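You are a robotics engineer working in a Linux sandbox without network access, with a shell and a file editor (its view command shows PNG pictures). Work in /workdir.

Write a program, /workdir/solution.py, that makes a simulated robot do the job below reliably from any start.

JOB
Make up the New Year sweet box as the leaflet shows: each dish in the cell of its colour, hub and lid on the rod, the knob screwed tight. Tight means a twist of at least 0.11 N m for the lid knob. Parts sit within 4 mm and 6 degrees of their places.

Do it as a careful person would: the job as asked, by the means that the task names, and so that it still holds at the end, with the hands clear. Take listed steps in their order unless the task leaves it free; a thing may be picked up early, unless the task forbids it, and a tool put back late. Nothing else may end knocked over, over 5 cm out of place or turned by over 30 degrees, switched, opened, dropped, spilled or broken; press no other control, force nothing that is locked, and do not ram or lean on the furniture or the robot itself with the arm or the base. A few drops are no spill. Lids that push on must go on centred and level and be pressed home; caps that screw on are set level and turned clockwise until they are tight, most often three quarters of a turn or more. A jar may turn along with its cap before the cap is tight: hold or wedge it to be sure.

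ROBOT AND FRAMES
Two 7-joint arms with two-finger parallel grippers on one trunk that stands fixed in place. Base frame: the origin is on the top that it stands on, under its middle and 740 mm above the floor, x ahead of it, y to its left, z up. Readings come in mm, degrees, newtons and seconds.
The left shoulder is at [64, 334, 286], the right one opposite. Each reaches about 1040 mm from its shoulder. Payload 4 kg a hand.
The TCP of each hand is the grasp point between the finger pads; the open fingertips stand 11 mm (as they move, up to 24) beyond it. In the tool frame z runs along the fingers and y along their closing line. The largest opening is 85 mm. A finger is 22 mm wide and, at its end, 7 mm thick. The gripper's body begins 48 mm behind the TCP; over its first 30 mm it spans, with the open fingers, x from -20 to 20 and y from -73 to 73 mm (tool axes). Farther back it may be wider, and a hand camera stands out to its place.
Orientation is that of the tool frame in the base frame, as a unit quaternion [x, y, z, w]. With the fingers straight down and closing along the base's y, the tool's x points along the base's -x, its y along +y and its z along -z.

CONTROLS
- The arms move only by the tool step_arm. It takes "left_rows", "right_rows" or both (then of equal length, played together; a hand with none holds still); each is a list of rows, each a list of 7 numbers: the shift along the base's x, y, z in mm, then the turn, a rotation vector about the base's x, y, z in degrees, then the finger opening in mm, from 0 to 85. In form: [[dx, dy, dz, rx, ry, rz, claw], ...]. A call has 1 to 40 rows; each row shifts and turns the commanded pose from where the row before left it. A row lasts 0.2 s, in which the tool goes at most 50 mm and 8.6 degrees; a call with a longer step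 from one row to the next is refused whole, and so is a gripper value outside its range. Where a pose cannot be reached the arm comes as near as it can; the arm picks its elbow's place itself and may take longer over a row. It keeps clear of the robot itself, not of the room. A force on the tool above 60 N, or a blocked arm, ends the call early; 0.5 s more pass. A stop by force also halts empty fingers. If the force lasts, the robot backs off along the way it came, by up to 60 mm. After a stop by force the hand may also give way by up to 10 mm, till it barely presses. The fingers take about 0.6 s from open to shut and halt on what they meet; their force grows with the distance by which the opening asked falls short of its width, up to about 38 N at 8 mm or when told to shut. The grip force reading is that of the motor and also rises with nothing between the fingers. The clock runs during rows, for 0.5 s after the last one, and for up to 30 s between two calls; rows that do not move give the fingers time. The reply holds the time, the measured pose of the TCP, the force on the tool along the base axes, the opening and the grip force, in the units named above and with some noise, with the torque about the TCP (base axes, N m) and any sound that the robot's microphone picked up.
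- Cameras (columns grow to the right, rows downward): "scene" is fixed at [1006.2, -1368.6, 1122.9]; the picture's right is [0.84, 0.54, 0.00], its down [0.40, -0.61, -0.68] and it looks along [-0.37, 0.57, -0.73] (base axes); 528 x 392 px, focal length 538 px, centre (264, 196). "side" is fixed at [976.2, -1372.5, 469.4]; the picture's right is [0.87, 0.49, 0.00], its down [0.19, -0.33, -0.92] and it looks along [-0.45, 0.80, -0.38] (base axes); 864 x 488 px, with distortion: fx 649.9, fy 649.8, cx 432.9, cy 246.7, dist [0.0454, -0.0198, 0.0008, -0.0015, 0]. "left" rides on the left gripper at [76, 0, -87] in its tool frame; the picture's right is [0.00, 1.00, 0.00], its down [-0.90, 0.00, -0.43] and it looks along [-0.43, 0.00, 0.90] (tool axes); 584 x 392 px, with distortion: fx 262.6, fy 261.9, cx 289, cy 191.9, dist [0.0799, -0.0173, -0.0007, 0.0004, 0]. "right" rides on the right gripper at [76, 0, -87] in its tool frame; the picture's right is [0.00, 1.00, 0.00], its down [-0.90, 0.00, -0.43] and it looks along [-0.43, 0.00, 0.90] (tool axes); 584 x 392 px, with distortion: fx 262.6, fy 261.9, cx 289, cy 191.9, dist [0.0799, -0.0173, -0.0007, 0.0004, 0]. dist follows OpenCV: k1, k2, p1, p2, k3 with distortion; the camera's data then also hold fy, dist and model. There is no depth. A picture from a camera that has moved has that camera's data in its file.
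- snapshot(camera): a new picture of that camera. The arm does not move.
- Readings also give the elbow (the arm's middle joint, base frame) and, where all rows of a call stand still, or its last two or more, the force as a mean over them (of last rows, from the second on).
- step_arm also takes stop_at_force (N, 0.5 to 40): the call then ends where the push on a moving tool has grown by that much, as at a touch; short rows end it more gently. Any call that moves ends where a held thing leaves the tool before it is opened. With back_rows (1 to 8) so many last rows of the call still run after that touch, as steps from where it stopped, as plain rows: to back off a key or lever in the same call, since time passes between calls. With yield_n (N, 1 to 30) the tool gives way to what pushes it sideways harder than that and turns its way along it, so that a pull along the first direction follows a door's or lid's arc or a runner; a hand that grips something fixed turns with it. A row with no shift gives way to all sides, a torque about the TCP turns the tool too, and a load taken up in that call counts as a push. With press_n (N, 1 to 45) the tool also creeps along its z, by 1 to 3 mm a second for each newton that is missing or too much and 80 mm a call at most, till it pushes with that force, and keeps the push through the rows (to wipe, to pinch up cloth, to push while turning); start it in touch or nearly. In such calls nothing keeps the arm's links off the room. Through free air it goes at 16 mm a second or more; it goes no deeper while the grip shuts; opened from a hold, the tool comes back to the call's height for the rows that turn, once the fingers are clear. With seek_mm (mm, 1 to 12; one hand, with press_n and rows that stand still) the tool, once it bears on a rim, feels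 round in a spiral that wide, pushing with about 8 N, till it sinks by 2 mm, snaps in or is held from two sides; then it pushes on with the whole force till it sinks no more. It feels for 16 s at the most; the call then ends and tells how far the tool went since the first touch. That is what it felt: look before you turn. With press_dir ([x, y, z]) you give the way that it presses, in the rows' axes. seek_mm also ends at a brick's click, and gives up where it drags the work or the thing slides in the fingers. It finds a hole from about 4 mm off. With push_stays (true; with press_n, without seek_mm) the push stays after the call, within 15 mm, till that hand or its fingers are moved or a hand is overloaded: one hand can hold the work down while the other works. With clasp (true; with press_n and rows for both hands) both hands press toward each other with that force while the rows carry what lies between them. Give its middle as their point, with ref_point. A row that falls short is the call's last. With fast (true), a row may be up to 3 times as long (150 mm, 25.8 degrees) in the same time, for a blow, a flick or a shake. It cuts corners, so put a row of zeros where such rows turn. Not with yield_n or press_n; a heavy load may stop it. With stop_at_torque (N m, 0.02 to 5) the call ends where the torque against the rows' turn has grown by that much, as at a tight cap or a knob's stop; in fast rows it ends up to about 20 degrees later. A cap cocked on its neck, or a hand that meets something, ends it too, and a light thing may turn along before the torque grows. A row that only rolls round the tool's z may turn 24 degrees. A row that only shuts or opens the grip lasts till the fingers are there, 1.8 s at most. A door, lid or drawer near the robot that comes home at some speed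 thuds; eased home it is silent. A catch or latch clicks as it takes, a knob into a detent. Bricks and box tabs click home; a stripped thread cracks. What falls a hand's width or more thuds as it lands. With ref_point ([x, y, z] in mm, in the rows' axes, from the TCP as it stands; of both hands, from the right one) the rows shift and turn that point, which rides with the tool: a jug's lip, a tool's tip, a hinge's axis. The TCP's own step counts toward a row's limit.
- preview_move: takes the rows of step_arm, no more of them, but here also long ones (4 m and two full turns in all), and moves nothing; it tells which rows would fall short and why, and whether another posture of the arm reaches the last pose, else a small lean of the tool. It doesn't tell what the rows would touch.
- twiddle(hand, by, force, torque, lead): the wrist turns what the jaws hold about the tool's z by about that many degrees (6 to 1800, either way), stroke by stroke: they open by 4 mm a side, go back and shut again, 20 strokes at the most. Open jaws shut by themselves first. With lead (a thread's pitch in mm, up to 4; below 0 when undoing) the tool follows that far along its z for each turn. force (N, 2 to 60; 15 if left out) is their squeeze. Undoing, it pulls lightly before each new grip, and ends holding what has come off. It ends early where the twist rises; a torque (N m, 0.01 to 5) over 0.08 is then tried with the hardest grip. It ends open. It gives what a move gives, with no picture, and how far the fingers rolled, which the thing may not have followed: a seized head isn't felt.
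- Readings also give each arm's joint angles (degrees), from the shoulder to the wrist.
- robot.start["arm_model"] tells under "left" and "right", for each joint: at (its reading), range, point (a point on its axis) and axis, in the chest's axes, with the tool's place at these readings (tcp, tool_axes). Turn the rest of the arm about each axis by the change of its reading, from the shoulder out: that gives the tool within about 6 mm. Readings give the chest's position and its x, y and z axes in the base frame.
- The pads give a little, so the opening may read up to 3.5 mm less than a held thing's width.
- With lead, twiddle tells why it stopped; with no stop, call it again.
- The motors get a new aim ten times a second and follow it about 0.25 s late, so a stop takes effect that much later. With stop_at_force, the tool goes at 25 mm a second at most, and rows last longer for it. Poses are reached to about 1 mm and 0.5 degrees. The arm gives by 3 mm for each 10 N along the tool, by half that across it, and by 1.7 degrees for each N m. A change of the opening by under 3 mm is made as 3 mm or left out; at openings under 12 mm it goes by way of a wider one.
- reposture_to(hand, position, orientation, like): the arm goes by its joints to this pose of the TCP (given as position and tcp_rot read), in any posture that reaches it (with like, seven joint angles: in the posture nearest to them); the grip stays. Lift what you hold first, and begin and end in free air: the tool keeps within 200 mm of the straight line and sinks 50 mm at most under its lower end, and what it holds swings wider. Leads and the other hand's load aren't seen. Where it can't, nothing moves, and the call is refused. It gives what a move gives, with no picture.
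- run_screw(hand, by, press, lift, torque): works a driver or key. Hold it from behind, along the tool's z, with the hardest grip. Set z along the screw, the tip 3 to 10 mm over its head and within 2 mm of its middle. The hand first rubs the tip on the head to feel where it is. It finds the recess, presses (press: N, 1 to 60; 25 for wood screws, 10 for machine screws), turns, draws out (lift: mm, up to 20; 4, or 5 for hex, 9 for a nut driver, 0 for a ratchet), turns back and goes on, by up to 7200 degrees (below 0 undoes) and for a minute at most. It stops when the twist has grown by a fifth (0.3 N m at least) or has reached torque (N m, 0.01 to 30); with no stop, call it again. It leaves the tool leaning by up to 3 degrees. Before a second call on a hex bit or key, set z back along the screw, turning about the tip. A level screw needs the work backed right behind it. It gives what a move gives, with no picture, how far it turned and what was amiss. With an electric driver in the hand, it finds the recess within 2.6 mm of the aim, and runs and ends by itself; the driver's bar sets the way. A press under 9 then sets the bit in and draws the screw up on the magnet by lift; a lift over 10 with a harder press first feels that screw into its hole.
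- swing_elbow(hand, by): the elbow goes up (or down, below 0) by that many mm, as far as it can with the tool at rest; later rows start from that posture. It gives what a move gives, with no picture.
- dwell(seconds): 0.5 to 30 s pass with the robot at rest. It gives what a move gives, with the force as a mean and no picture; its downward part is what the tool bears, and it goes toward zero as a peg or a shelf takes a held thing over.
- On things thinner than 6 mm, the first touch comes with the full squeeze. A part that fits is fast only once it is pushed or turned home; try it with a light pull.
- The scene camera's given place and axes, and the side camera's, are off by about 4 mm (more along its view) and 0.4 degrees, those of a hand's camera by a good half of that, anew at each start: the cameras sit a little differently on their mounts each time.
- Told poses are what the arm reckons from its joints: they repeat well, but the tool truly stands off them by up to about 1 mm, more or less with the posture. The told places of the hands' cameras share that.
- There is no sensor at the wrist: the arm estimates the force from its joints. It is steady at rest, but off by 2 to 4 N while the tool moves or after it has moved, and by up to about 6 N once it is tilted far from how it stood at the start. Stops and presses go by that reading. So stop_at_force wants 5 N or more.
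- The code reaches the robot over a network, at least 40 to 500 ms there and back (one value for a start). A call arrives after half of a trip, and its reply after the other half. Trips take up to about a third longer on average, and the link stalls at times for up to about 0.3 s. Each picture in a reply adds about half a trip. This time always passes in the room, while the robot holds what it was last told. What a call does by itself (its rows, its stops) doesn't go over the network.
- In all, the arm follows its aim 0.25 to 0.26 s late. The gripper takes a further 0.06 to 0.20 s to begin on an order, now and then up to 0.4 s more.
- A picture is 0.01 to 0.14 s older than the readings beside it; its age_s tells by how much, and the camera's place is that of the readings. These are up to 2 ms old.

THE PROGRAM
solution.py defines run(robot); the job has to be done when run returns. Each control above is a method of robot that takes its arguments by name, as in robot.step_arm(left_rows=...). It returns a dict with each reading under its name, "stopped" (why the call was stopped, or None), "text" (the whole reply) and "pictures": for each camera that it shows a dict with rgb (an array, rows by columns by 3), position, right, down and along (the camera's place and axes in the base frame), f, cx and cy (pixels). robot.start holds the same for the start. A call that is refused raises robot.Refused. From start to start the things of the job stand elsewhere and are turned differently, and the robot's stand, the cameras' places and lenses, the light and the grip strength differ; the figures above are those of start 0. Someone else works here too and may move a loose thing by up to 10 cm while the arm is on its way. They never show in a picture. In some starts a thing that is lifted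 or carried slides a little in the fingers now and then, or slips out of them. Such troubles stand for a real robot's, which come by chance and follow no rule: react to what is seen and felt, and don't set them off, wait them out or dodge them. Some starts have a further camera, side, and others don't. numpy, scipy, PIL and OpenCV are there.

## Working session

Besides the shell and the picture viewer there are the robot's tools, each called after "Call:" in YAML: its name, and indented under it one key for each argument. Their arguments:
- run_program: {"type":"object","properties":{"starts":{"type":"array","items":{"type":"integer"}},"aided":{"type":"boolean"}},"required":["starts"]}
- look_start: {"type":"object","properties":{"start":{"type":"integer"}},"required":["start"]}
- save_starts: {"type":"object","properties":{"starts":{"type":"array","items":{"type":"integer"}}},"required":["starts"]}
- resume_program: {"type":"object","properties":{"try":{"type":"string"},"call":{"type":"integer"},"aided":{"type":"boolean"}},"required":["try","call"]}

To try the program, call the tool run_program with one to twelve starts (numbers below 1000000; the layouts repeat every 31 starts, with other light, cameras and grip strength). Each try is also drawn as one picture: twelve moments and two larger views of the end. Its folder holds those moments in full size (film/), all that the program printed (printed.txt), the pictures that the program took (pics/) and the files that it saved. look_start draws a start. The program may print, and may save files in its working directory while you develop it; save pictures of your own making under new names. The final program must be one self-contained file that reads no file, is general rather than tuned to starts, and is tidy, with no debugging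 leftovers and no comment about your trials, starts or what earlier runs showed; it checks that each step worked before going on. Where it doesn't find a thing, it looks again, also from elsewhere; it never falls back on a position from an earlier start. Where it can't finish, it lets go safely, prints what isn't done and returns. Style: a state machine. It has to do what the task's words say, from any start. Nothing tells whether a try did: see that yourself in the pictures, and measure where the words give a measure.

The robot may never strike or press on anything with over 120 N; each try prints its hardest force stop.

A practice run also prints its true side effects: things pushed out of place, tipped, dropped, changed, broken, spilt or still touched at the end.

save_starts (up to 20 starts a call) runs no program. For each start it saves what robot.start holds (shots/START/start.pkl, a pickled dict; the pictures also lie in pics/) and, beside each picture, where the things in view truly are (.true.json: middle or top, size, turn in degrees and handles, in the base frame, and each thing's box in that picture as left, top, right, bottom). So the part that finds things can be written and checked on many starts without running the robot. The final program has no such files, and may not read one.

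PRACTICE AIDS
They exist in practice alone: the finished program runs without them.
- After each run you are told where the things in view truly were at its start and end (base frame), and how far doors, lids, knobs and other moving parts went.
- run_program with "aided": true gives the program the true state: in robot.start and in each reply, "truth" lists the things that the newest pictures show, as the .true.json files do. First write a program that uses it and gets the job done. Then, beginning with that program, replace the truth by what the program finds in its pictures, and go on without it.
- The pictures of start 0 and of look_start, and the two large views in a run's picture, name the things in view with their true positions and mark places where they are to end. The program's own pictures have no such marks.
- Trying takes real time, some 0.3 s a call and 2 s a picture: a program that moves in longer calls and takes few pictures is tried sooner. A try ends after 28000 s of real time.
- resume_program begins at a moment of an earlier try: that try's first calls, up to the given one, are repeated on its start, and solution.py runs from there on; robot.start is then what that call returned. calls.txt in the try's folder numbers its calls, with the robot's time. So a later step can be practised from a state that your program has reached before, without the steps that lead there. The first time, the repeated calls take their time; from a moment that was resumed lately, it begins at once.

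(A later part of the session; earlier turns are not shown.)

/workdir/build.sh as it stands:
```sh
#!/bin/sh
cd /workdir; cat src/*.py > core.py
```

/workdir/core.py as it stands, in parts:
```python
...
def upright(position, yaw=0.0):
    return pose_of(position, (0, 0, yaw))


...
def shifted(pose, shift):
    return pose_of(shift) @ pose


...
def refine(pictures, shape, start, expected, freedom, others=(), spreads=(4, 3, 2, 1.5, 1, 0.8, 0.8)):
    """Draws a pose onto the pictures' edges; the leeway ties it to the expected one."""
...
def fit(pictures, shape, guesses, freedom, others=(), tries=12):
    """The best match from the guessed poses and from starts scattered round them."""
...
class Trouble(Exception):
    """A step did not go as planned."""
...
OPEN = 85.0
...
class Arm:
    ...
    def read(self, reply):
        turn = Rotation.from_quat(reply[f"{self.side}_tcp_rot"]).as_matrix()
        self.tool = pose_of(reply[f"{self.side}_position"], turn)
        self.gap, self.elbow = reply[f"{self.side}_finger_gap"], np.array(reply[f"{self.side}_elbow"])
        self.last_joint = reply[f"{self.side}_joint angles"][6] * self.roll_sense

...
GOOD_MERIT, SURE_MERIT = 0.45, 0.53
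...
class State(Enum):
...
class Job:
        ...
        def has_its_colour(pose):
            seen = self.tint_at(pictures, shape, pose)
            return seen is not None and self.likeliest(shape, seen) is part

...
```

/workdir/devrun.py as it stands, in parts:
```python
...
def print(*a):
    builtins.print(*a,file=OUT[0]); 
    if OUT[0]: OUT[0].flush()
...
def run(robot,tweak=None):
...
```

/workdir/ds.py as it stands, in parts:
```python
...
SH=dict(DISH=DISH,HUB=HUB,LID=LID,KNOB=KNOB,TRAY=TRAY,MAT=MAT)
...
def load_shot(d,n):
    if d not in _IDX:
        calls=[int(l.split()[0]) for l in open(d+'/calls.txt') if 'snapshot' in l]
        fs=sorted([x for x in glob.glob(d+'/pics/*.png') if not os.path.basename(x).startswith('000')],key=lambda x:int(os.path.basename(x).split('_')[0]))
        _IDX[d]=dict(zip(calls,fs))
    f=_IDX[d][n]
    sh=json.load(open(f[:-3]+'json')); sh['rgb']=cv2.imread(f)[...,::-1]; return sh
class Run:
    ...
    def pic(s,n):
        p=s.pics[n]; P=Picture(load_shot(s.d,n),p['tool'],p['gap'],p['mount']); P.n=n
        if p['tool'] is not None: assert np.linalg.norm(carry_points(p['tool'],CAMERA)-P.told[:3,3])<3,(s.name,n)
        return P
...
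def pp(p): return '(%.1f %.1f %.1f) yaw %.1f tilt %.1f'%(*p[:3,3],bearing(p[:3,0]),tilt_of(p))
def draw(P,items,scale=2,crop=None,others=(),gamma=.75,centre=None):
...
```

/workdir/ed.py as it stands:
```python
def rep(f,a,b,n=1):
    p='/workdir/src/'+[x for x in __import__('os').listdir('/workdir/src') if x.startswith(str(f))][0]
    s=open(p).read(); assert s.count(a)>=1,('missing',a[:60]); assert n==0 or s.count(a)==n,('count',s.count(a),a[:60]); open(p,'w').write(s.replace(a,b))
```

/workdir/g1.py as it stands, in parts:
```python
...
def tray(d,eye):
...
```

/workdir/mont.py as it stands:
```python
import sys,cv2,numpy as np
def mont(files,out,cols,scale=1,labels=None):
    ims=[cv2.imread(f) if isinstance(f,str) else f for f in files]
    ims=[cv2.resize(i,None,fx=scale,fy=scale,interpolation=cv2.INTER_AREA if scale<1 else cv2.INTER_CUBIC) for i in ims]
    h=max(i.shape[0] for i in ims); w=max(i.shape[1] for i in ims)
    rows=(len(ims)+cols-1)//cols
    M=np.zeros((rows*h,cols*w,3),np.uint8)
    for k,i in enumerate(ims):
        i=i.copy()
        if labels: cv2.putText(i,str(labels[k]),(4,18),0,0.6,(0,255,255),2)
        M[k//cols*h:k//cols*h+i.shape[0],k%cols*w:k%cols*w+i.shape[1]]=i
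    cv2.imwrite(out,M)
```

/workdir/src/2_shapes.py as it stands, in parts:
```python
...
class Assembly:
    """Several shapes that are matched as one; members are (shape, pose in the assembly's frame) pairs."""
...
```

```bash
cd /workdir; cat > p3.py <<'E'
from ed import rep
rep(6,'''                if matches:
                    due.pose, due.fell = max(matches, key=lambda match: match.merit).pose, True
''','''                due.leads = [match.pose for match in sorted(matches, key=lambda match: match.evidence)[-3:]]
                if due.leads:
                    due.pose, due.fell = due.leads.pop(), True
''')
rep(6,'''            part.pose = None
            raise Trouble("it is not where it fell")
        part.pose = best.pose
''','''            part.pose = part.leads.pop() if part.leads else None
            raise Trouble("it is not where it fell")
        part.pose, part.leads = best.pose, []
''')
rep(6,'''        matches = [match for match in matches if match.merit > SURE_MERIT and has_its_colour(match.pose)]
''','''        matches = [match for match in matches
                   if match.merit > SURE_MERIT and match.evidence > 12 * len(pictures) and has_its_colour(match.pose)]
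''')
rep(5,'''    setbacks: int = 0
''','''    leads: list = ()            # further poses at which it may lie, the likeliest last
    setbacks: int = 0
''')
rep(6,'part.pose, part.leads = best.pose, []','part.pose, part.leads = best.pose, ()')
E
python p3.py && ./build.sh; cat >> devrun.py <<'E'


def resumed(robot,startno,part,placed=(),then=None):
    """continue from a moment after a drop"""
    s0=pickle.load(open('/workdir/shots/%d/start.pkl'%startno,'rb'))
    for k in ('arm_model','chest position','chest axes'): robot.start.setdefault(k,s0[k])
    robot.start['pictures']={**s0['pictures'],**(robot.start.get('pictures') or {})}
    def tweak(job,L):
        st=job.study_tray; once=[]
        job.arm.claw=job.idle.claw=OPEN
        def study_tray():
            r=st()
            if not once:
                once.append(1)
                for p in job.parts:
                    if any(k in p.name for k in placed): p.placed=True; p.pose=job.room.tray@p.seat
                    if part[0] in p.name: p.pose=upright((*part[1],8)); p.fell=True
            return r
        job.study_tray=study_tray
        if then: then(job,L)
    run(robot,tweak)
E
for s in 1 2 5 7; do grep -B2 -A8 INJECT runs/017_start$s/verbose.txt | grep -E "INJECT|== trace|#" | cut -c1-130 | tail -9; echo; done; ls shots
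```

```text
== trace hub (call 50, 92s, real 90)
   #52 96s step[10] r [524.1, -626.0, 178.7] gap 85.0 F [1.2, -0.5, 0.2] q [-57, 38, -31, 84, 11, 55, 49] 
   #55 102s step[23] r [575.3, -597.3, 160.9] gap 85.0 F [-0.5, -2.6, -1.2] q [-33, 49, -3, 59, -5, 79, -46] 
   #69 140s step[2] r [612.3, -620.0, 160.0] gap 23.1 F [0.0, -1.8, 0.7] q [-21, 50, 16, 56, -12, 75, -94] 
   #70 142s step[4] r [612.3, -620.0, 160.0] gap 0.0 F [-0.1, -1.6, 0.6] q [-21, 50, 16, 56, -12, 75, -94] 
>> INJECT drop kumquat dish at 0.82: (611.4 -620.8 104.8) yaw 22.1 tilt 1.2, 38 from tray
== trace kumquat dish (call 70, 142s, real 151)
   #72 145s step[8] r [645.2, -575.7, 196.6] gap 85.0 F [-0.3, -0.9, -0.2] q [-11, 55, 21, 42, -5, 88, -104] 
   #75 152s step[29] r [610.4, -621.3, 177.4] gap 85.0 F [1.7, -0.3, -0.6] q [-28, 56, -12, 42, 16, 90, 42] 

   #45 78s step[2] r [449.1, -476.8, 136.8] gap 30.9 F [-0.2, 1.6, 1.1] q [-36, 28, -21, 106, 13, 48, 49] 
   #46 80s step[4] r [449.1, -476.8, 136.7] gap 0.0 F [-0.2, 1.7, 1.2] q [-36, 28, -21, 106, 13, 48, 49] 
>> INJECT drop hub at 0.35: (449.2 -476.7 82.2) yaw -4.4 tilt 0.1, 181 from tray
== trace hub (call 46, 80s, real 79)
   #48 83s step[10] r [400.5, -504.3, 178.9] gap 84.7 F [1.7, 0.9, 0.3] q [-57, 18, -26, 115, -4, 43, 64] 
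   #51 89s step[23] r [446.8, -469.2, 161.0] gap 84.7 F [0.8, -0.4, 1.6] q [-25, 28, 0, 99, -8, 60, -41] 

   #95 173s step[11] r [216.4, -18.8, 196.2] gap 85.2 F [-0.2, 2.4, -0.7] q [100, 11, 32, 120, 7, 45, -67] 
   #98 179s step[23] r [271.9, -13.1, 177.7] gap 85.2 F [1.4, 1.5, 0.0] q [70, 23, 12, 104, 3, 60, 45] 
   #101 186s step[13] r [277.6, -89.4, 127.8] gap 85.2 F [2.5, 1.6, -2.4] q [50, 16, 13, 129, -24, 34, 56] 
   #132 237s step[2] r [438.6, -126.0, 151.5] gap 24.1 F [0.7, 0.8, -1.1] q [66, 35, 50, 102, -23, 58, -41] 
   #133 239s step[4] r [438.6, -126.0, 151.4] gap 0.0 F [0.7, 0.8, -1.0] q [66, 35, 50, 102, -23, 58, -41] 
>> INJECT drop melon seed dish at 0.56: (435.1 -129.7 94.8) yaw 26.0 tilt 6.0, 202 from tray
== trace melon seed dish (call 133, 239s, real 272)
   #135 242s step[9] r [382.8, -108.7, 196.1] gap 85.2 F [0.7, 2.4, -0.7] q [86, 21, 57, 114, -11, 48, -47] 
   #138 248s step[23] r [435.1, -131.0, 177.5] gap 85.2 F [1.0, 3.3, -0.3] q [50, 30, 26, 96, -5, 64, 54] 

   #49 86s step[2] r [466.0, -491.5, 141.0] gap 30.0 F [2.0, 2.2, -2.4] q [-37, 30, -22, 102, 14, 50, 16] 
   #50 88s step[4] r [466.0, -491.5, 141.0] gap 0.0 F [2.0, 2.2, -2.4] q [-37, 30, -22, 102, 14, 50, 16] 
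>> INJECT drop hub at 0.43: (466.4 -491.2 86.5) yaw -8.1 tilt 0.3, 158 from tray
== trace hub (call 50, 88s, real 91)
   #52 92s step[9] r [410.7, -494.2, 178.4] gap 85.2 F [1.8, 2.1, -0.9] q [-54, 16, -28, 118, 3, 37, 28] 
   #55 98s step[23] r [468.4, -498.9, 161.4] gap 85.2 F [2.4, 1.8, -1.2] q [-46, 31, -42, 105, 38, 54, 88] 

0
1
10
11
12
13
14
15
16
17
18
19
2
20
21
22
23
24
25
26
27
28
29
3
30
4
5
6
7
8
9
```

```bash
cd /workdir; cat >> devrun.py <<'E'


def stop_after(name):
    def then(job,L):
        ci=job.count_in
        def count_in():
            r=ci()
            return State.DONE if name in job.part.name else r
        job.count_in=count_in
    return then
E
cat > solution.py <<'E'
import sys; sys.path.insert(0,'/workdir')
import devrun, numpy as np
def run(robot):
    x=np.array(robot.start['right_position'][:2])
    cases={(612,-620):(1,'kumquat',('hub',)),(449,-477):(2,'hub',()),(439,-126):(5,'melon',('hub','kumquat','green')),(466,-491):(7,'hub',())}
    k=min(cases,key=lambda c:np.linalg.norm(x-c)); n,name,placed=cases[k]
    devrun.resumed(robot,n,(name,k),placed,devrun.stop_after(name))
E
```

```text
(no output)
```

Call:
resume_program:
  try: "017_start2"
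  call: 46
  aided: true

```text
start 2: the program ran to its end; ended at 214 s after 67 calls; force stops 0; side effects: none; picture: runs/018_start2/film.png
truly, at the start (base frame, mm): red date dish middle [446.0, -497.0, 32.0], turned 43.0 degrees; melon seed dish middle [172.0, -379.0, 28.0], turned -4.0 degrees; green raisin dish middle [499.0, -290.0, 29.0], turned 133.0 degrees; kumquat dish middle [322.0, -630.0, 29.0], turned 88.0 degrees; peanut dish middle [308.0, -358.0, 32.0], turned 39.0 degrees; lotus seed dish middle [520.0, -391.0, 32.0], turned 44.0 degrees; dried plum dish middle [306.0, -498.0, 32.0], turned 38.0 degrees; haw candy dish middle [351.0, -254.0, 32.0], turned 141.0 degrees; centre hub middle [378.0, -427.0, 33.0], turned -45.0 degrees; sweet box lid middle [776.0, -776.0, 28.0], turned -45.0 degrees; lid knob middle [491.0, -744.0, 19.0], turned -158.0 degrees; round sweet box middle [577.0, -605.0, 50.0], turned -45.0 degrees; sweet box board middle [552.0, -602.0, 4.0], turned -45.0 degrees; end board middle [366.0, 83.0, 30.0], turned -45.0 degrees; back board middle [392.0, 109.0, 30.0], turned -45.0 degrees; end board middle [341.0, 58.0, 30.0], turned -45.0 degrees
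truly, at the end (base frame, mm): red date dish middle [446.0, -497.0, 32.0], turned 43.0 degrees; melon seed dish middle [172.0, -379.0, 28.0], turned -4.0 degrees; green raisin dish middle [499.0, -290.0, 29.0], turned 133.0 degrees; kumquat dish middle [322.0, -630.0, 29.0], turned 88.0 degrees; peanut dish middle [308.0, -358.0, 32.0], turned 39.0 degrees; lotus seed dish middle [520.0, -391.0, 32.0], turned 44.0 degrees; dried plum dish middle [306.0, -498.0, 32.0], turned 38.0 degrees; haw candy dish middle [351.0, -254.0, 32.0], turned 141.0 degrees; centre hub middle [578.0, -605.0, 39.0], turned -53.0 degrees; sweet box lid middle [776.0, -776.0, 28.0], turned -45.0 degrees; lid knob middle [491.0, -744.0, 19.0], turned -158.0 degrees; round sweet box middle [577.0, -605.0, 50.0], turned -45.0 degrees; sweet box board middle [552.0, -602.0, 4.0], turned -45.0 degrees; end board middle [366.0, 83.0, 30.0], turned -45.0 degrees; end board middle [341.0, 58.0, 30.0], turned -45.0 degrees; back board middle [392.0, 109.0, 30.0], turned -45.0 degrees
   TRACE hub true [424.0, -416.0, 35.0] tilt 90 (243 from tray) -> err [-0. -0. -0.] tilt 90
   TRACE hub true [434.0, -416.0, 33.0] tilt 0 (237 from tray) -> err [-0.  0. -2.] tilt 1
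END calls 67 pics 17 sim 214 real 142 setbacks 0 tight False
```

Call:
resume_program:
  try: "017_start5"
  call: 133
  aided: true

```text
start 5: the program ran to its end; ended at 728 s after 211 calls; force stops 0; side effects: none; picture: runs/019_start5/film.png
truly, at the start (base frame, mm): red date dish middle [454.0, -82.0, 31.0], turned 60.0 degrees; melon seed dish middle [458.0, -382.0, 30.0], turned 2.0 degrees; green raisin dish middle [201.0, -220.0, 32.0], turned 95.0 degrees; kumquat dish middle [386.0, -183.0, 32.0], turned -172.0 degrees; peanut dish middle [286.0, -379.0, 32.0], turned 174.0 degrees; lotus seed dish middle [95.0, -195.0, 28.0], turned 178.0 degrees; dried plum dish middle [386.0, -281.0, 32.0], turned 173.0 degrees; haw candy dish middle [183.0, -388.0, 32.0], turned -111.0 degrees; centre hub middle [285.0, -281.0, 33.0], turned 90.0 degrees; sweet box lid middle [250.0, 248.0, 28.0], turned 90.0 degrees; lid knob middle [422.0, 254.0, 19.0], turned -167.0 degrees; round sweet box middle [270.0, -14.0, 50.0], turned 90.0 degrees; sweet box board middle [285.0, -34.0, 4.0], turned 90.0 degrees
truly, at the end (base frame, mm): red date dish middle [455.0, -82.0, 31.0], turned 60.0 degrees; melon seed dish middle [364.0, -177.0, 31.0], turned -22.0 degrees; green raisin dish middle [269.0, 54.0, 38.0], turned 90.0 degrees; kumquat dish middle [223.0, 33.0, 38.0], turned 135.0 degrees; peanut dish middle [286.0, -379.0, 32.0], turned 174.0 degrees; lotus seed dish middle [95.0, -195.0, 28.0], turned 178.0 degrees; dried plum dish middle [386.0, -281.0, 32.0], turned 173.0 degrees; haw candy dish middle [183.0, -388.0, 32.0], turned -111.0 degrees; centre hub middle [270.0, -13.0, 39.0], turned 155.0 degrees; sweet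 box lid middle [250.0, 248.0, 28.0], turned 90.0 degrees; lid knob middle [422.0, 254.0, 19.0], turned -167.0 degrees; round sweet box middle [270.0, -14.0, 50.0], turned 90.0 degrees; sweet box board middle [285.0, -34.0, 4.0], turned 90.0 degrees; bag tray middle [145.0, -625.0, 22.0], turned 90.0 degrees; labelled board middle [4.0, -650.0, 30.0], turned 90.0 degrees
study_tray: the views of the tray disagree
   TRACE melon seed dish true [478.0, -185.0, 21.0] tilt 134 (269 from tray) -> err [2. 1. 1.] tilt 136
   TRACE melon seed dish true [364.0, -177.0, 31.0] tilt 90 (188 from tray) -> err [ 9. -4.  9.] tilt 88
pick, melon seed dish: there is no grasp in reach
study_tray, melon seed dish: the views of the tray disagree
study_tray, melon seed dish: the views of the tray disagree
study_tray, melon seed dish: the views of the tray disagree
study_tray, melon seed dish: the views of the tray disagree
study_tray, melon seed dish: the views of the tray disagree
study_tray, melon seed dish: the views of the tray disagree
study_tray, melon seed dish: the views of the tray disagree
study_tray, melon seed dish: the views of the tray disagree
study_tray, melon seed dish: the views of the tray disagree
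study_tray, melon seed dish: the views of the tray disagree
study_tray, melon seed dish: the views of the tray disagree
study_tray, melon seed dish: the views of the tray disagree
not done: the melon seed dish is not in place; the red date dish is not in place; the haw candy dish is not in place; the dried plum dish is not in place; the lotus seed dish is not in place; the peanut dish is not in place; the lid is not in place; the knob is not in place; the knob is not screwed tight
END calls 211 pics 65 sim 728 real 513 setbacks 14 tight False
```

Call:
resume_program:
  try: "017_start1"
  call: 70
  aided: true

```text
start 1: the program ran to its end; ended at 950 s after 337 calls; force stops 0; side effects: none; picture: runs/020_start1/film.png
truly, at the start (base frame, mm): red date dish middle [446.0, -497.0, 32.0], turned 43.0 degrees; melon seed dish middle [211.0, -422.0, 32.0], turned 83.0 degrees; green raisin dish middle [505.0, -261.0, 24.0], turned -122.0 degrees; kumquat dish middle [358.0, -653.0, 30.0], turned -149.0 degrees; peanut dish middle [308.0, -358.0, 32.0], turned 39.0 degrees; lotus seed dish middle [504.0, -405.0, 32.0], turned -143.0 degrees; dried plum dish middle [312.0, -550.0, 32.0], turned 124.0 degrees; haw candy dish middle [413.0, -192.0, 28.0], turned -118.0 degrees; centre hub middle [452.0, -722.0, 33.0], turned -162.0 degrees; sweet box lid middle [776.0, -776.0, 28.0], turned -45.0 degrees; lid knob middle [596.0, -810.0, 19.0], turned 58.0 degrees; end board middle [366.0, 83.0, 30.0], turned -45.0 degrees; back board middle [392.0, 109.0, 30.0], turned -45.0 degrees; end board middle [341.0, 58.0, 30.0], turned -45.0 degrees; labelled board middle [315.0, 33.0, 30.0], turned -45.0 degrees; sweet box leaflet middle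 [671.0, -157.0, 145.0], turned -40.0 degrees
truly, at the end (base frame, mm): red date dish middle [446.0, -497.0, 32.0], turned 43.0 degrees; melon seed dish middle [211.0, -422.0, 32.0], turned 83.0 degrees; green raisin dish middle [505.0, -261.0, 24.0], turned -122.0 degrees; kumquat dish middle [608.0, -666.0, 48.0], turned -1.0 degrees; peanut dish middle [308.0, -358.0, 32.0], turned 39.0 degrees; lotus seed dish middle [504.0, -405.0, 32.0], turned -143.0 degrees; dried plum dish middle [312.0, -550.0, 32.0], turned 124.0 degrees; haw candy dish middle [413.0, -192.0, 28.0], turned -118.0 degrees; centre hub middle [577.0, -606.0, 39.0], turned -144.0 degrees; sweet box lid middle [776.0, -776.0, 28.0], turned -45.0 degrees; lid knob middle [596.0, -810.0, 19.0], turned 58.0 degrees; round sweet box middle [577.0, -605.0, 50.0], turned -45.0 degrees; sweet box board middle [552.0, -602.0, 4.0], turned -45.0 degrees; end board middle [366.0, 83.0, 30.0], turned -45.0 degrees; end board middle [341.0, 58.0, 30.0], turned -45.0 degrees; labelled board middle [315.0, 33.0, 30.0], turned -45.0 degrees
   TRACE kumquat dish true [608.0, -666.0, 48.0] tilt 84 (68 from tray) -> None
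trace, kumquat dish: it is not where it fell
   TRACE kumquat dish true [608.0, -666.0, 48.0] tilt 84 (68 from tray) -> err [0. 0. 1.] tilt 84
pick, kumquat dish: there is no grasp in reach
   TRACE kumquat dish true [608.0, -666.0, 48.0] tilt 84 (68 from tray) -> err [ 1. -1. -0.] tilt 83
pick, kumquat dish: there is no grasp in reach
   TRACE kumquat dish true [608.0, -666.0, 48.0] tilt 84 (68 from tray) -> err [ 0.  0. -0.] tilt 84
pick, kumquat dish: there is no grasp in reach
   TRACE kumquat dish true [608.0, -666.0, 48.0] tilt 84 (68 from tray) -> err [0. 0. 0.] tilt 84
pick, kumquat dish: there is no grasp in reach
   TRACE kumquat dish true [608.0, -666.0, 48.0] tilt 84 (68 from tray) -> None
trace, kumquat dish: it is not where it fell
   TRACE kumquat dish true [608.0, -666.0, 48.0] tilt 84 (68 from tray) -> err [-186. -673.   19.] tilt 143
pick, kumquat dish: there is no grasp in reach
   TRACE kumquat dish true [608.0, -666.0, 48.0] tilt 84 (68 from tray) -> None
trace, kumquat dish: it is not where it fell
   TRACE kumquat dish true [608.0, -666.0, 48.0] tilt 84 (68 from tray) -> err [-4.  5. -9.] tilt 67
trace, kumquat dish: there is no viewpoint in reach
   TRACE kumquat dish true [608.0, -666.0, 48.0] tilt 84 (68 from tray) -> err [-4.  5. -9.] tilt 67
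trace, kumquat dish: there is no viewpoint in reach
   TRACE kumquat dish true [608.0, -666.0, 48.0] tilt 84 (68 from tray) -> err [-4.  5. -9.] tilt 67
trace, kumquat dish: there is no viewpoint in reach
   TRACE kumquat dish true [608.0, -666.0, 48.0] tilt 84 (68 from tray) -> err [-4.  5. -9.] tilt 67
trace, kumquat dish: there is no viewpoint in reach
   TRACE kumquat dish true [608.0, -666.0, 48.0] tilt 84 (68 from tray) -> err [-4.  5. -9.] tilt 67
trace, kumquat dish: there is no viewpoint in reach
the hand could not be lifted clear: the arm was held up on its way
not done: the kumquat dish is not in place; the green raisin dish is not in place; the melon seed dish is not in place; the red date dish is not in place; the haw candy dish is not in place; the dried plum dish is not in place; the lotus seed dish is not in place; the peanut dish is not in place; the lid is not in place; the knob is not in place; the knob is not screwed tight
END calls 337 pics 68 sim 950 real 1868 setbacks 13 tight False
```

```bash
cd /workdir; grep -v "^      fit study\|preview" runs/019_start5/verbose.txt | sed -n '/== trace/,/no grasp/p' | cut -c1-200 | head -50; grep -c elbow runs/020_start1/calls.txt; grep -n "== \|>>\|swin" runs/020_start1/verbose.txt | cut -c1-150 | sed -n '12,70p'
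cat > s1.py <<'E'
from ds import *
import sys
def show(name,k):
    R=Run(name); F=[f for f in R.fits if f['who']=='find_anyhow' and f['caller']=='trace']
    keys=list(dict.fromkeys(tuple(f['pics']) for f in F)); key=keys[k]
    f=max([f for f in F if tuple(f['pics'])==key],key=lambda f:(f['merit']-.3)*f['count']*(f['merit']>.53))
    print(name,key,pp(f['pose']),f['merit'],f['count'],f['pose'][:3,:3].round(2).tolist())
    return [draw(R.pic(n),[(SH[f['shape']],f['pose'])],scale=3,crop=420) for n in key]
if __name__=='__main__':
    a=show('019_start5',1); b=show('020_start1',1)
    cv2.imwrite('v/s1.png',np.vstack([np.hstack(a),np.hstack(b)]))
E
python s1.py
```

```text
== trace melon seed dish (call 35, 304s, real 57)
   #37 308s step[13] r [427.3, -181.0, 196.0] gap 85.2 F [1.0, 1.2, -1.0] q [-7, 18, -26, 111, -4, 47, 63] 
   #40 314s step[23] r [437.5, -125.9, 178.0] gap 85.2 F [2.4, 3.4, -0.1] q [23, 29, 0, 94, -7, 64, -41] 
>>    TRACE melon seed dish true [478.0, -185.0, 21.0] tilt 134 (269 from tray) -> err [2. 1. 1.] tilt 136
== pick melon seed dish (call 41, 314s, real 100)
   #43 349s step[19] r [470.4, -168.4, 87.3] gap 85.2 F [0.6, 3.7, 0.4] q [30, 33, -3, 110, 29, 37, -12] 
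      fit pick DISH [44] (487.9 -171.9 38.2) yaw -47.0 tilt 135.2 q 0.72 n 64 m 0.60 moved 1.5/0.9 | true melon  d [ 0.9 -0.5  0.3] tilt 134 dyaw -0.0
      fit resting_pose DISH [38, 41, 44] (488.3 -170.7 39.3) yaw -46.3 tilt 135.1 q 0.56 n 195 m 0.53 moved 0.6/0.5 | true melon  d [1.5 0.5 1.5] tilt 134 dyaw 0.7
      fit resting_pose DISH [38, 41, 44] (481.8 -186.2 -9.6) yaw -6.0 tilt 0.0 q 0.16 n 375 m 0.15 moved 4.3/1.7 | true melon  d [ 3.  -1.1 -7.1] tilt 134 dyaw 41.0
   #45 351s step[5] r [475.3, -174.7, 62.1] gap 85.2 F [0.5, 0.4, -0.8] q [30, 36, -2, 111, 31, 34, -13] 
   #46 353s step[6] r [479.8, -177.7, 40.5] gap 85.2 F [1.4, -0.3, 0.8] q [30, 39, 0, 111, 32, 30, -14] 
   #47 354s step[2] r [479.9, -177.7, 41.0] gap 85.2 F [1.4, -0.3, 0.8] q [30, 39, 0, 111, 32, 30, -14] 
   #48 356s step[5] r [480.2, -177.9, 41.4] gap 68.0 F [2.5, 1.3, 2.0] q [30, 39, -1, 110, 32, 31, -14] 
== stage melon seed dish (call 48, 356s, real 132)
   #50 361s step[21] r [372.7, -160.1, 132.9] gap 68.0 F [1.4, 3.3, 0.7] q [39, 52, -11, 82, 24, 96, 12] 
      fit held_pose DISH [51] (375.2 -156.9 122.5) yaw -20.7 tilt 87.8 q 0.73 n 32 m 0.51 moved 2.2/0.6 | true melon  d [ 0.2  0.5 -0.6] tilt 87 dyaw -0.7
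      fit held_pose DISH [51] (376.0 -154.6 119.4) yaw -23.2 tilt 82.8 q 0.85 n 48 m 0.67 moved 4.1/6.1 | true melon  d [ 0.   3.3 -1.6] tilt 87 dyaw -3.2
   #52 363s step[4] r [371.1, -162.3, 121.0] gap 68.0 F [1.8, 3.4, 2.7] q [37, 49, -12, 86, 24, 89, 11] 
   #53 366s step[11] r [371.4, -162.5, 66.0] gap 68.0 F [1.1, 1.8, 1.0] q [38, 55, -11, 87, 25, 83, 9] 
   #54 368s step[5] r [371.7, -162.5, 55.4] gap 68.0 F [0.9, 2.4, 0.8] q [38, 56, -11, 87, 25, 82, 9] 
   #55 370s step[5] r [371.6, -162.6, 55.4] gap 81.2 F [0.8, 2.4, 1.3] q [38, 56, -11, 87, 25, 82, 9] 
   #56 371s step[6] r [371.3, -162.4, 85.6] gap 81.2 F [2.6, 3.0, 1.7] q [37, 53, -11, 87, 24, 85, 10] 
   #57 373s step[7] r [371.2, -162.3, 120.9] gap 85.2 F [0.9, 3.4, -0.2] q [37, 49, -11, 86, 24, 89, 11] 
== trace melon seed dish (call 57, 373s, real 151)
   #59 378s step[18] r [377.9, -232.1, 210.0] gap 85.2 F [2.1, 1.7, -0.1] q [-23, 14, -34, 115, -5, 54, 94] 
   #62 384s step[23] r [364.9, -176.9, 191.5] gap 85.2 F [1.6, 3.0, 0.3] q [11, 20, -15, 107, 1, 63, -25] 
>>    TRACE melon seed dish true [364.0, -177.0, 31.0] tilt 90 (188 from tray) -> err [ 9. -4.  9.] tilt 88
== pick melon seed dish (call 63, 384s, real 193)
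>> pick, melon seed dish: there is no grasp in reach
13
85:>>    TRACE kumquat dish true [608.0, -666.0, 48.0] tilt 84 (68 from tray) -> err [0. 0. 1.] tilt 84
86:== pick kumquat dish (call 52, 296s, real 334)
87:>> pick, kumquat dish: there is no grasp in reach
88:== recover kumquat dish (call 52, 296s, real 334)
89:== trace kumquat dish (call 52, 296s, real 334)
92:>>    TRACE kumquat dish true [608.0, -666.0, 48.0] tilt 84 (68 from tray) -> err [ 1. -1. -0.] tilt 83
93:== pick kumquat dish (call 58, 335s, real 389)
94:>> pick, kumquat dish: there is no grasp in reach
95:== recover kumquat dish (call 58, 335s, real 389)
96:== trace kumquat dish (call 58, 335s, real 389)
99:>>    TRACE kumquat dish true [608.0, -666.0, 48.0] tilt 84 (68 from tray) -> err [ 0.  0. -0.] tilt 84
100:== pick kumquat dish (call 64, 374s, real 447)
101:>> pick, kumquat dish: there is no grasp in reach
102:== recover kumquat dish (call 64, 374s, real 447)
103:== trace kumquat dish (call 64, 374s, real 447)
106:>>    TRACE kumquat dish true [608.0, -666.0, 48.0] tilt 84 (68 from tray) -> err [0. 0. 0.] tilt 84
107:== pick kumquat dish (call 70, 414s, real 503)
108:>> pick, kumquat dish: there is no grasp in reach
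109:== recover kumquat dish (call 70, 414s, real 503)
110:== trace kumquat dish (call 70, 414s, real 503)
113:>>    TRACE kumquat dish true [608.0, -666.0, 48.0] tilt 84 (68 from tray) -> None
114:>> trace, kumquat dish: it is not where it fell
115:== recover kumquat dish (call 76, 454s, real 555)
116:== search kumquat dish (call 76, 454s, real 555)
222:   #125 617s swin[0] r [775.0, -774.9, 216.2] gap 85.0 F [-0.6, 1.4, 3.1] q [-43, 58, -1, 49, -44, 44, 66] ['right hand out of reach, approached a
237:== trace kumquat dish (call 131, 625s, real 1131)
240:>>    TRACE kumquat dish true [608.0, -666.0, 48.0] tilt 84 (68 from tray) -> err [-186. -673.   19.] tilt 143
241:== pick kumquat dish (call 137, 662s, real 1191)
242:>> pick, kumquat dish: there is no grasp in reach
243:== recover kumquat dish (call 137, 662s, real 1192)
244:== trace kumquat dish (call 137, 662s, real 1192)
247:>>    TRACE kumquat dish true [608.0, -666.0, 48.0] tilt 84 (68 from tray) -> None
248:>> trace, kumquat dish: it is not where it fell
249:== recover kumquat dish (call 143, 699s, real 1251)
252:== search kumquat dish (call 145, 733s, real 1273)
333:   #185 842s swin[0] r [265.2, -227.9, 294.6] gap 85.0 F [0.3, 1.1, 0.3] q [-94, -12, -122, 106, 6, 86, -140] ['right hand out of reach, approache
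341:   #189 849s swin[0] r [223.0, -433.7, 286.9] gap 85.0 F [1.0, -0.8, -0.6] q [-162, -7, -131, 111, 5, 87, -156] ['right hand out of reach, approac
372:== trace kumquat dish (call 211, 861s, real 1792)
374:   #215 901s swin[0] r [572.9, -614.6, 205.0] gap 85.0 F [1.7, 1.8, -0.7] q [-175, -50, -111, 77, -48, 71, 6] ['right hand out of reach, approache
395:>>    TRACE kumquat dish true [608.0, -666.0, 48.0] tilt 84 (68 from tray) -> err [-4.  5. -9.] tilt 67
396:>> trace, kumquat dish: there is no viewpoint in reach
397:== recover kumquat dish (call 235, 901s, real 1824)
398:== trace kumquat dish (call 235, 901s, real 1824)
399:   #236 907s swin[0] r [572.9, -614.6, 205.0] gap 85.0 F [1.8, 1.8, -0.9] q [-175, -50, -111, 77, -48, 71, 6] ['right hand out of reach, approache
401:   #240 911s swin[0] r [572.9, -614.6, 205.0] gap 85.0 F [1.7, 1.7, -0.9] q [-175, -50, -111, 77, -48, 71, 6] ['right hand out of reach, approache
422:>>    TRACE kumquat dish true [608.0, -666.0, 48.0] tilt 84 (68 from tray) -> err [-4.  5. -9.] tilt 67
423:>> trace, kumquat dish: there is no viewpoint in reach
424:== recover kumquat dish (call 260, 911s, real 1834)
425:== trace kumquat dish (call 260, 911s, real 1834)
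426:   #261 917s swin[0] r [572.9, -614.6, 205.0] gap 85.0 F [1.7, 1.9, -0.9] q [-175, -50, -111, 77, -48, 71, 6] ['right hand out of reach, approache
428:   #265 921s swin[0] r [572.2, -614.6, 204.6] gap 85.0 F [1.1, 2.0, -0.3] q [-175, -50, -111, 77, -48, 71, 6] ['right hand out of reach, approache
449:>>    TRACE kumquat dish true [608.0, -666.0, 48.0] tilt 84 (68 from tray) -> err [-4.  5. -9.] tilt 67
450:>> trace, kumquat dish: there is no viewpoint in reach
451:== recover kumquat dish (call 285, 921s, real 1845)
452:== trace kumquat dish (call 285, 921s, real 1845)
453:   #286 928s swin[0] r [572.2, -614.6, 204.6] gap 85.0 F [1.4, 1.9, -0.2] q [-175, -50, -111, 77, -48, 71, 6] ['right hand out of reach, approache
455:   #290 931s swin[0] r [572.2, -614.6, 204.6] gap 85.0 F [1.2, 1.7, -0.1] q [-175, -50, -111, 77, -48, 71, 6] ['right hand out of reach, approache
476:>>    TRACE kumquat dish true [608.0, -666.0, 48.0] tilt 84 (68 from tray) -> err [-4.  5. -9.] tilt 67
477:>> trace, kumquat dish: there is no viewpoint in reach
019_start5 (60, 63) (381.3 -158.8 38.9) yaw 162.3 tilt 88.3 0.5474647165458227 238 [[-0.37, 0.85, -0.37], [0.12, -0.35, -0.93], [-0.92, -0.38, 0.03]]Traceback (most recent call last):
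  File "/workdir/s1.py", line 10, in <module>
    a=show('019_start5',1); b=show('020_start1',1)
  File "/workdir/s1.py", line 8, in show
    return [draw(R.pic(n),[(SH[f['shape']],f['pose'])],scale=3,crop=420) for n in key]
                 ~~~~~^^^
  File "/workdir/ds.py", line 24, in pic
    p=s.pics[n]; P=Picture(load_shot(s.d,n),p['tool'],p['gap'],p['mount']); P.n=n
                           ~~~~~~~~~^^^^^^^
  File "/workdir/ds.py", line 17, in load_shot
    f=_IDX[d][n]
      ~~~~~~~^^^
KeyError: 60
```

View /workdir/v/s1.png

```text
The path /workdir/v/s1.png does not exist. Please provide a valid path.
```

```bash
cd /workdir; python - <<'E'
s=open('ds.py').read()
s=s.replace("""        fs=sorted(""","""        if os.path.exists(d+'/log.pkl') and int(os.path.basename(d)[:3])>17:
            log=[x for x in pickle.load(open(d+'/log.pkl','rb'))[1] if isinstance(x[2],dict)]; calls=[i+1 for i,x in enumerate(log) if x[0]=='snapshot']
        fs=sorted(""").replace("_IDX[d]=dict(zip(calls,fs))","_IDX[d]=dict(zip(calls[::-1],fs[::-1]))")
open('ds.py','w').write(s)
E
python s1.py
cat > s2.py <<'E'
from ds import *
for name in ('017_start5','019_start5'):
    R=Run(name); F=[f for f in R.fits if f['who']=='study_tray']
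    for f in F[-4:]+F[:4]:
        P=[R.pic(n) for n in f['pics']]; box=Assembly([(SH[a],b) for a,b in f['members']],34)
        out=[f['merit']]
        for tries in (30,60): out.append(fit(P,box,f['guesses'],f['freedom'],tries=tries).merit)
        g=f['guesses'][0]
        out.append(refine(P,box,g,g,f['freedom'],spreads=(10,8,6,5,4,3,2,1.5,1,.8)).merit)
        out.append(fit(P,box,[shifted(g,(x,y,0)) for x in (-6,0,6) for y in (-6,0,6)],f['freedom']).merit)
        print(name,f['pics'],len(f['members']),np.round(out,2))
E
python s2.py
```

```text
019_start5 (60, 63) (381.3 -158.8 38.9) yaw 162.3 tilt 88.3 0.5474647165458227 238 [[-0.37, 0.85, -0.37], [0.12, -0.35, -0.93], [-0.92, -0.38, 0.03]]
020_start1 (49, 52) (609.6 -642.5 46.5) yaw -1.0 tilt 83.7 0.5413562932607898 223 [[0.99, -0.16, -0.04], [-0.02, 0.11, -0.99], [0.16, 0.98, 0.11]]
017_start5 [398] 4 [0.74 0.74 0.74 0.74 0.74]
017_start5 [401] 4 [0.72 0.72 0.72 0.72 0.72]
017_start5 [404] 4 [0.47 0.7  0.71 0.71 0.7 ]
017_start5 [407] 4 [0.68 0.68 0.68 0.68 0.68]
017_start5 [12] 1 [0.79 0.79 0.79 0.79 0.79]
017_start5 [15] 1 [0.82 0.82 0.82 0.82 0.82]
017_start5 [18] 1 [0.83 0.83 0.83 0.83 0.83]
017_start5 [21] 1 [0.74 0.75 0.75 0.73 0.74]
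019_start5 [201] 4 [0.74 0.74 0.74 0.74 0.74]
019_start5 [204] 4 [0.72 0.72 0.72 0.72 0.72]
019_start5 [207] 4 [0.46 0.69 0.71 0.71 0.67]
019_start5 [210] 4 [0.68 0.68 0.68 0.67 0.68]
019_start5 [13] 1 [0.75 0.76 0.76 0.75 0.75]
019_start5 [16] 1 [0.75 0.75 0.75 0.51 0.75]
019_start5 [19] 1 [0.49 0.76 0.76 0.75 0.76]
019_start5 [23] 1 [0.55 0.61 0.61 0.61 0.61]
```

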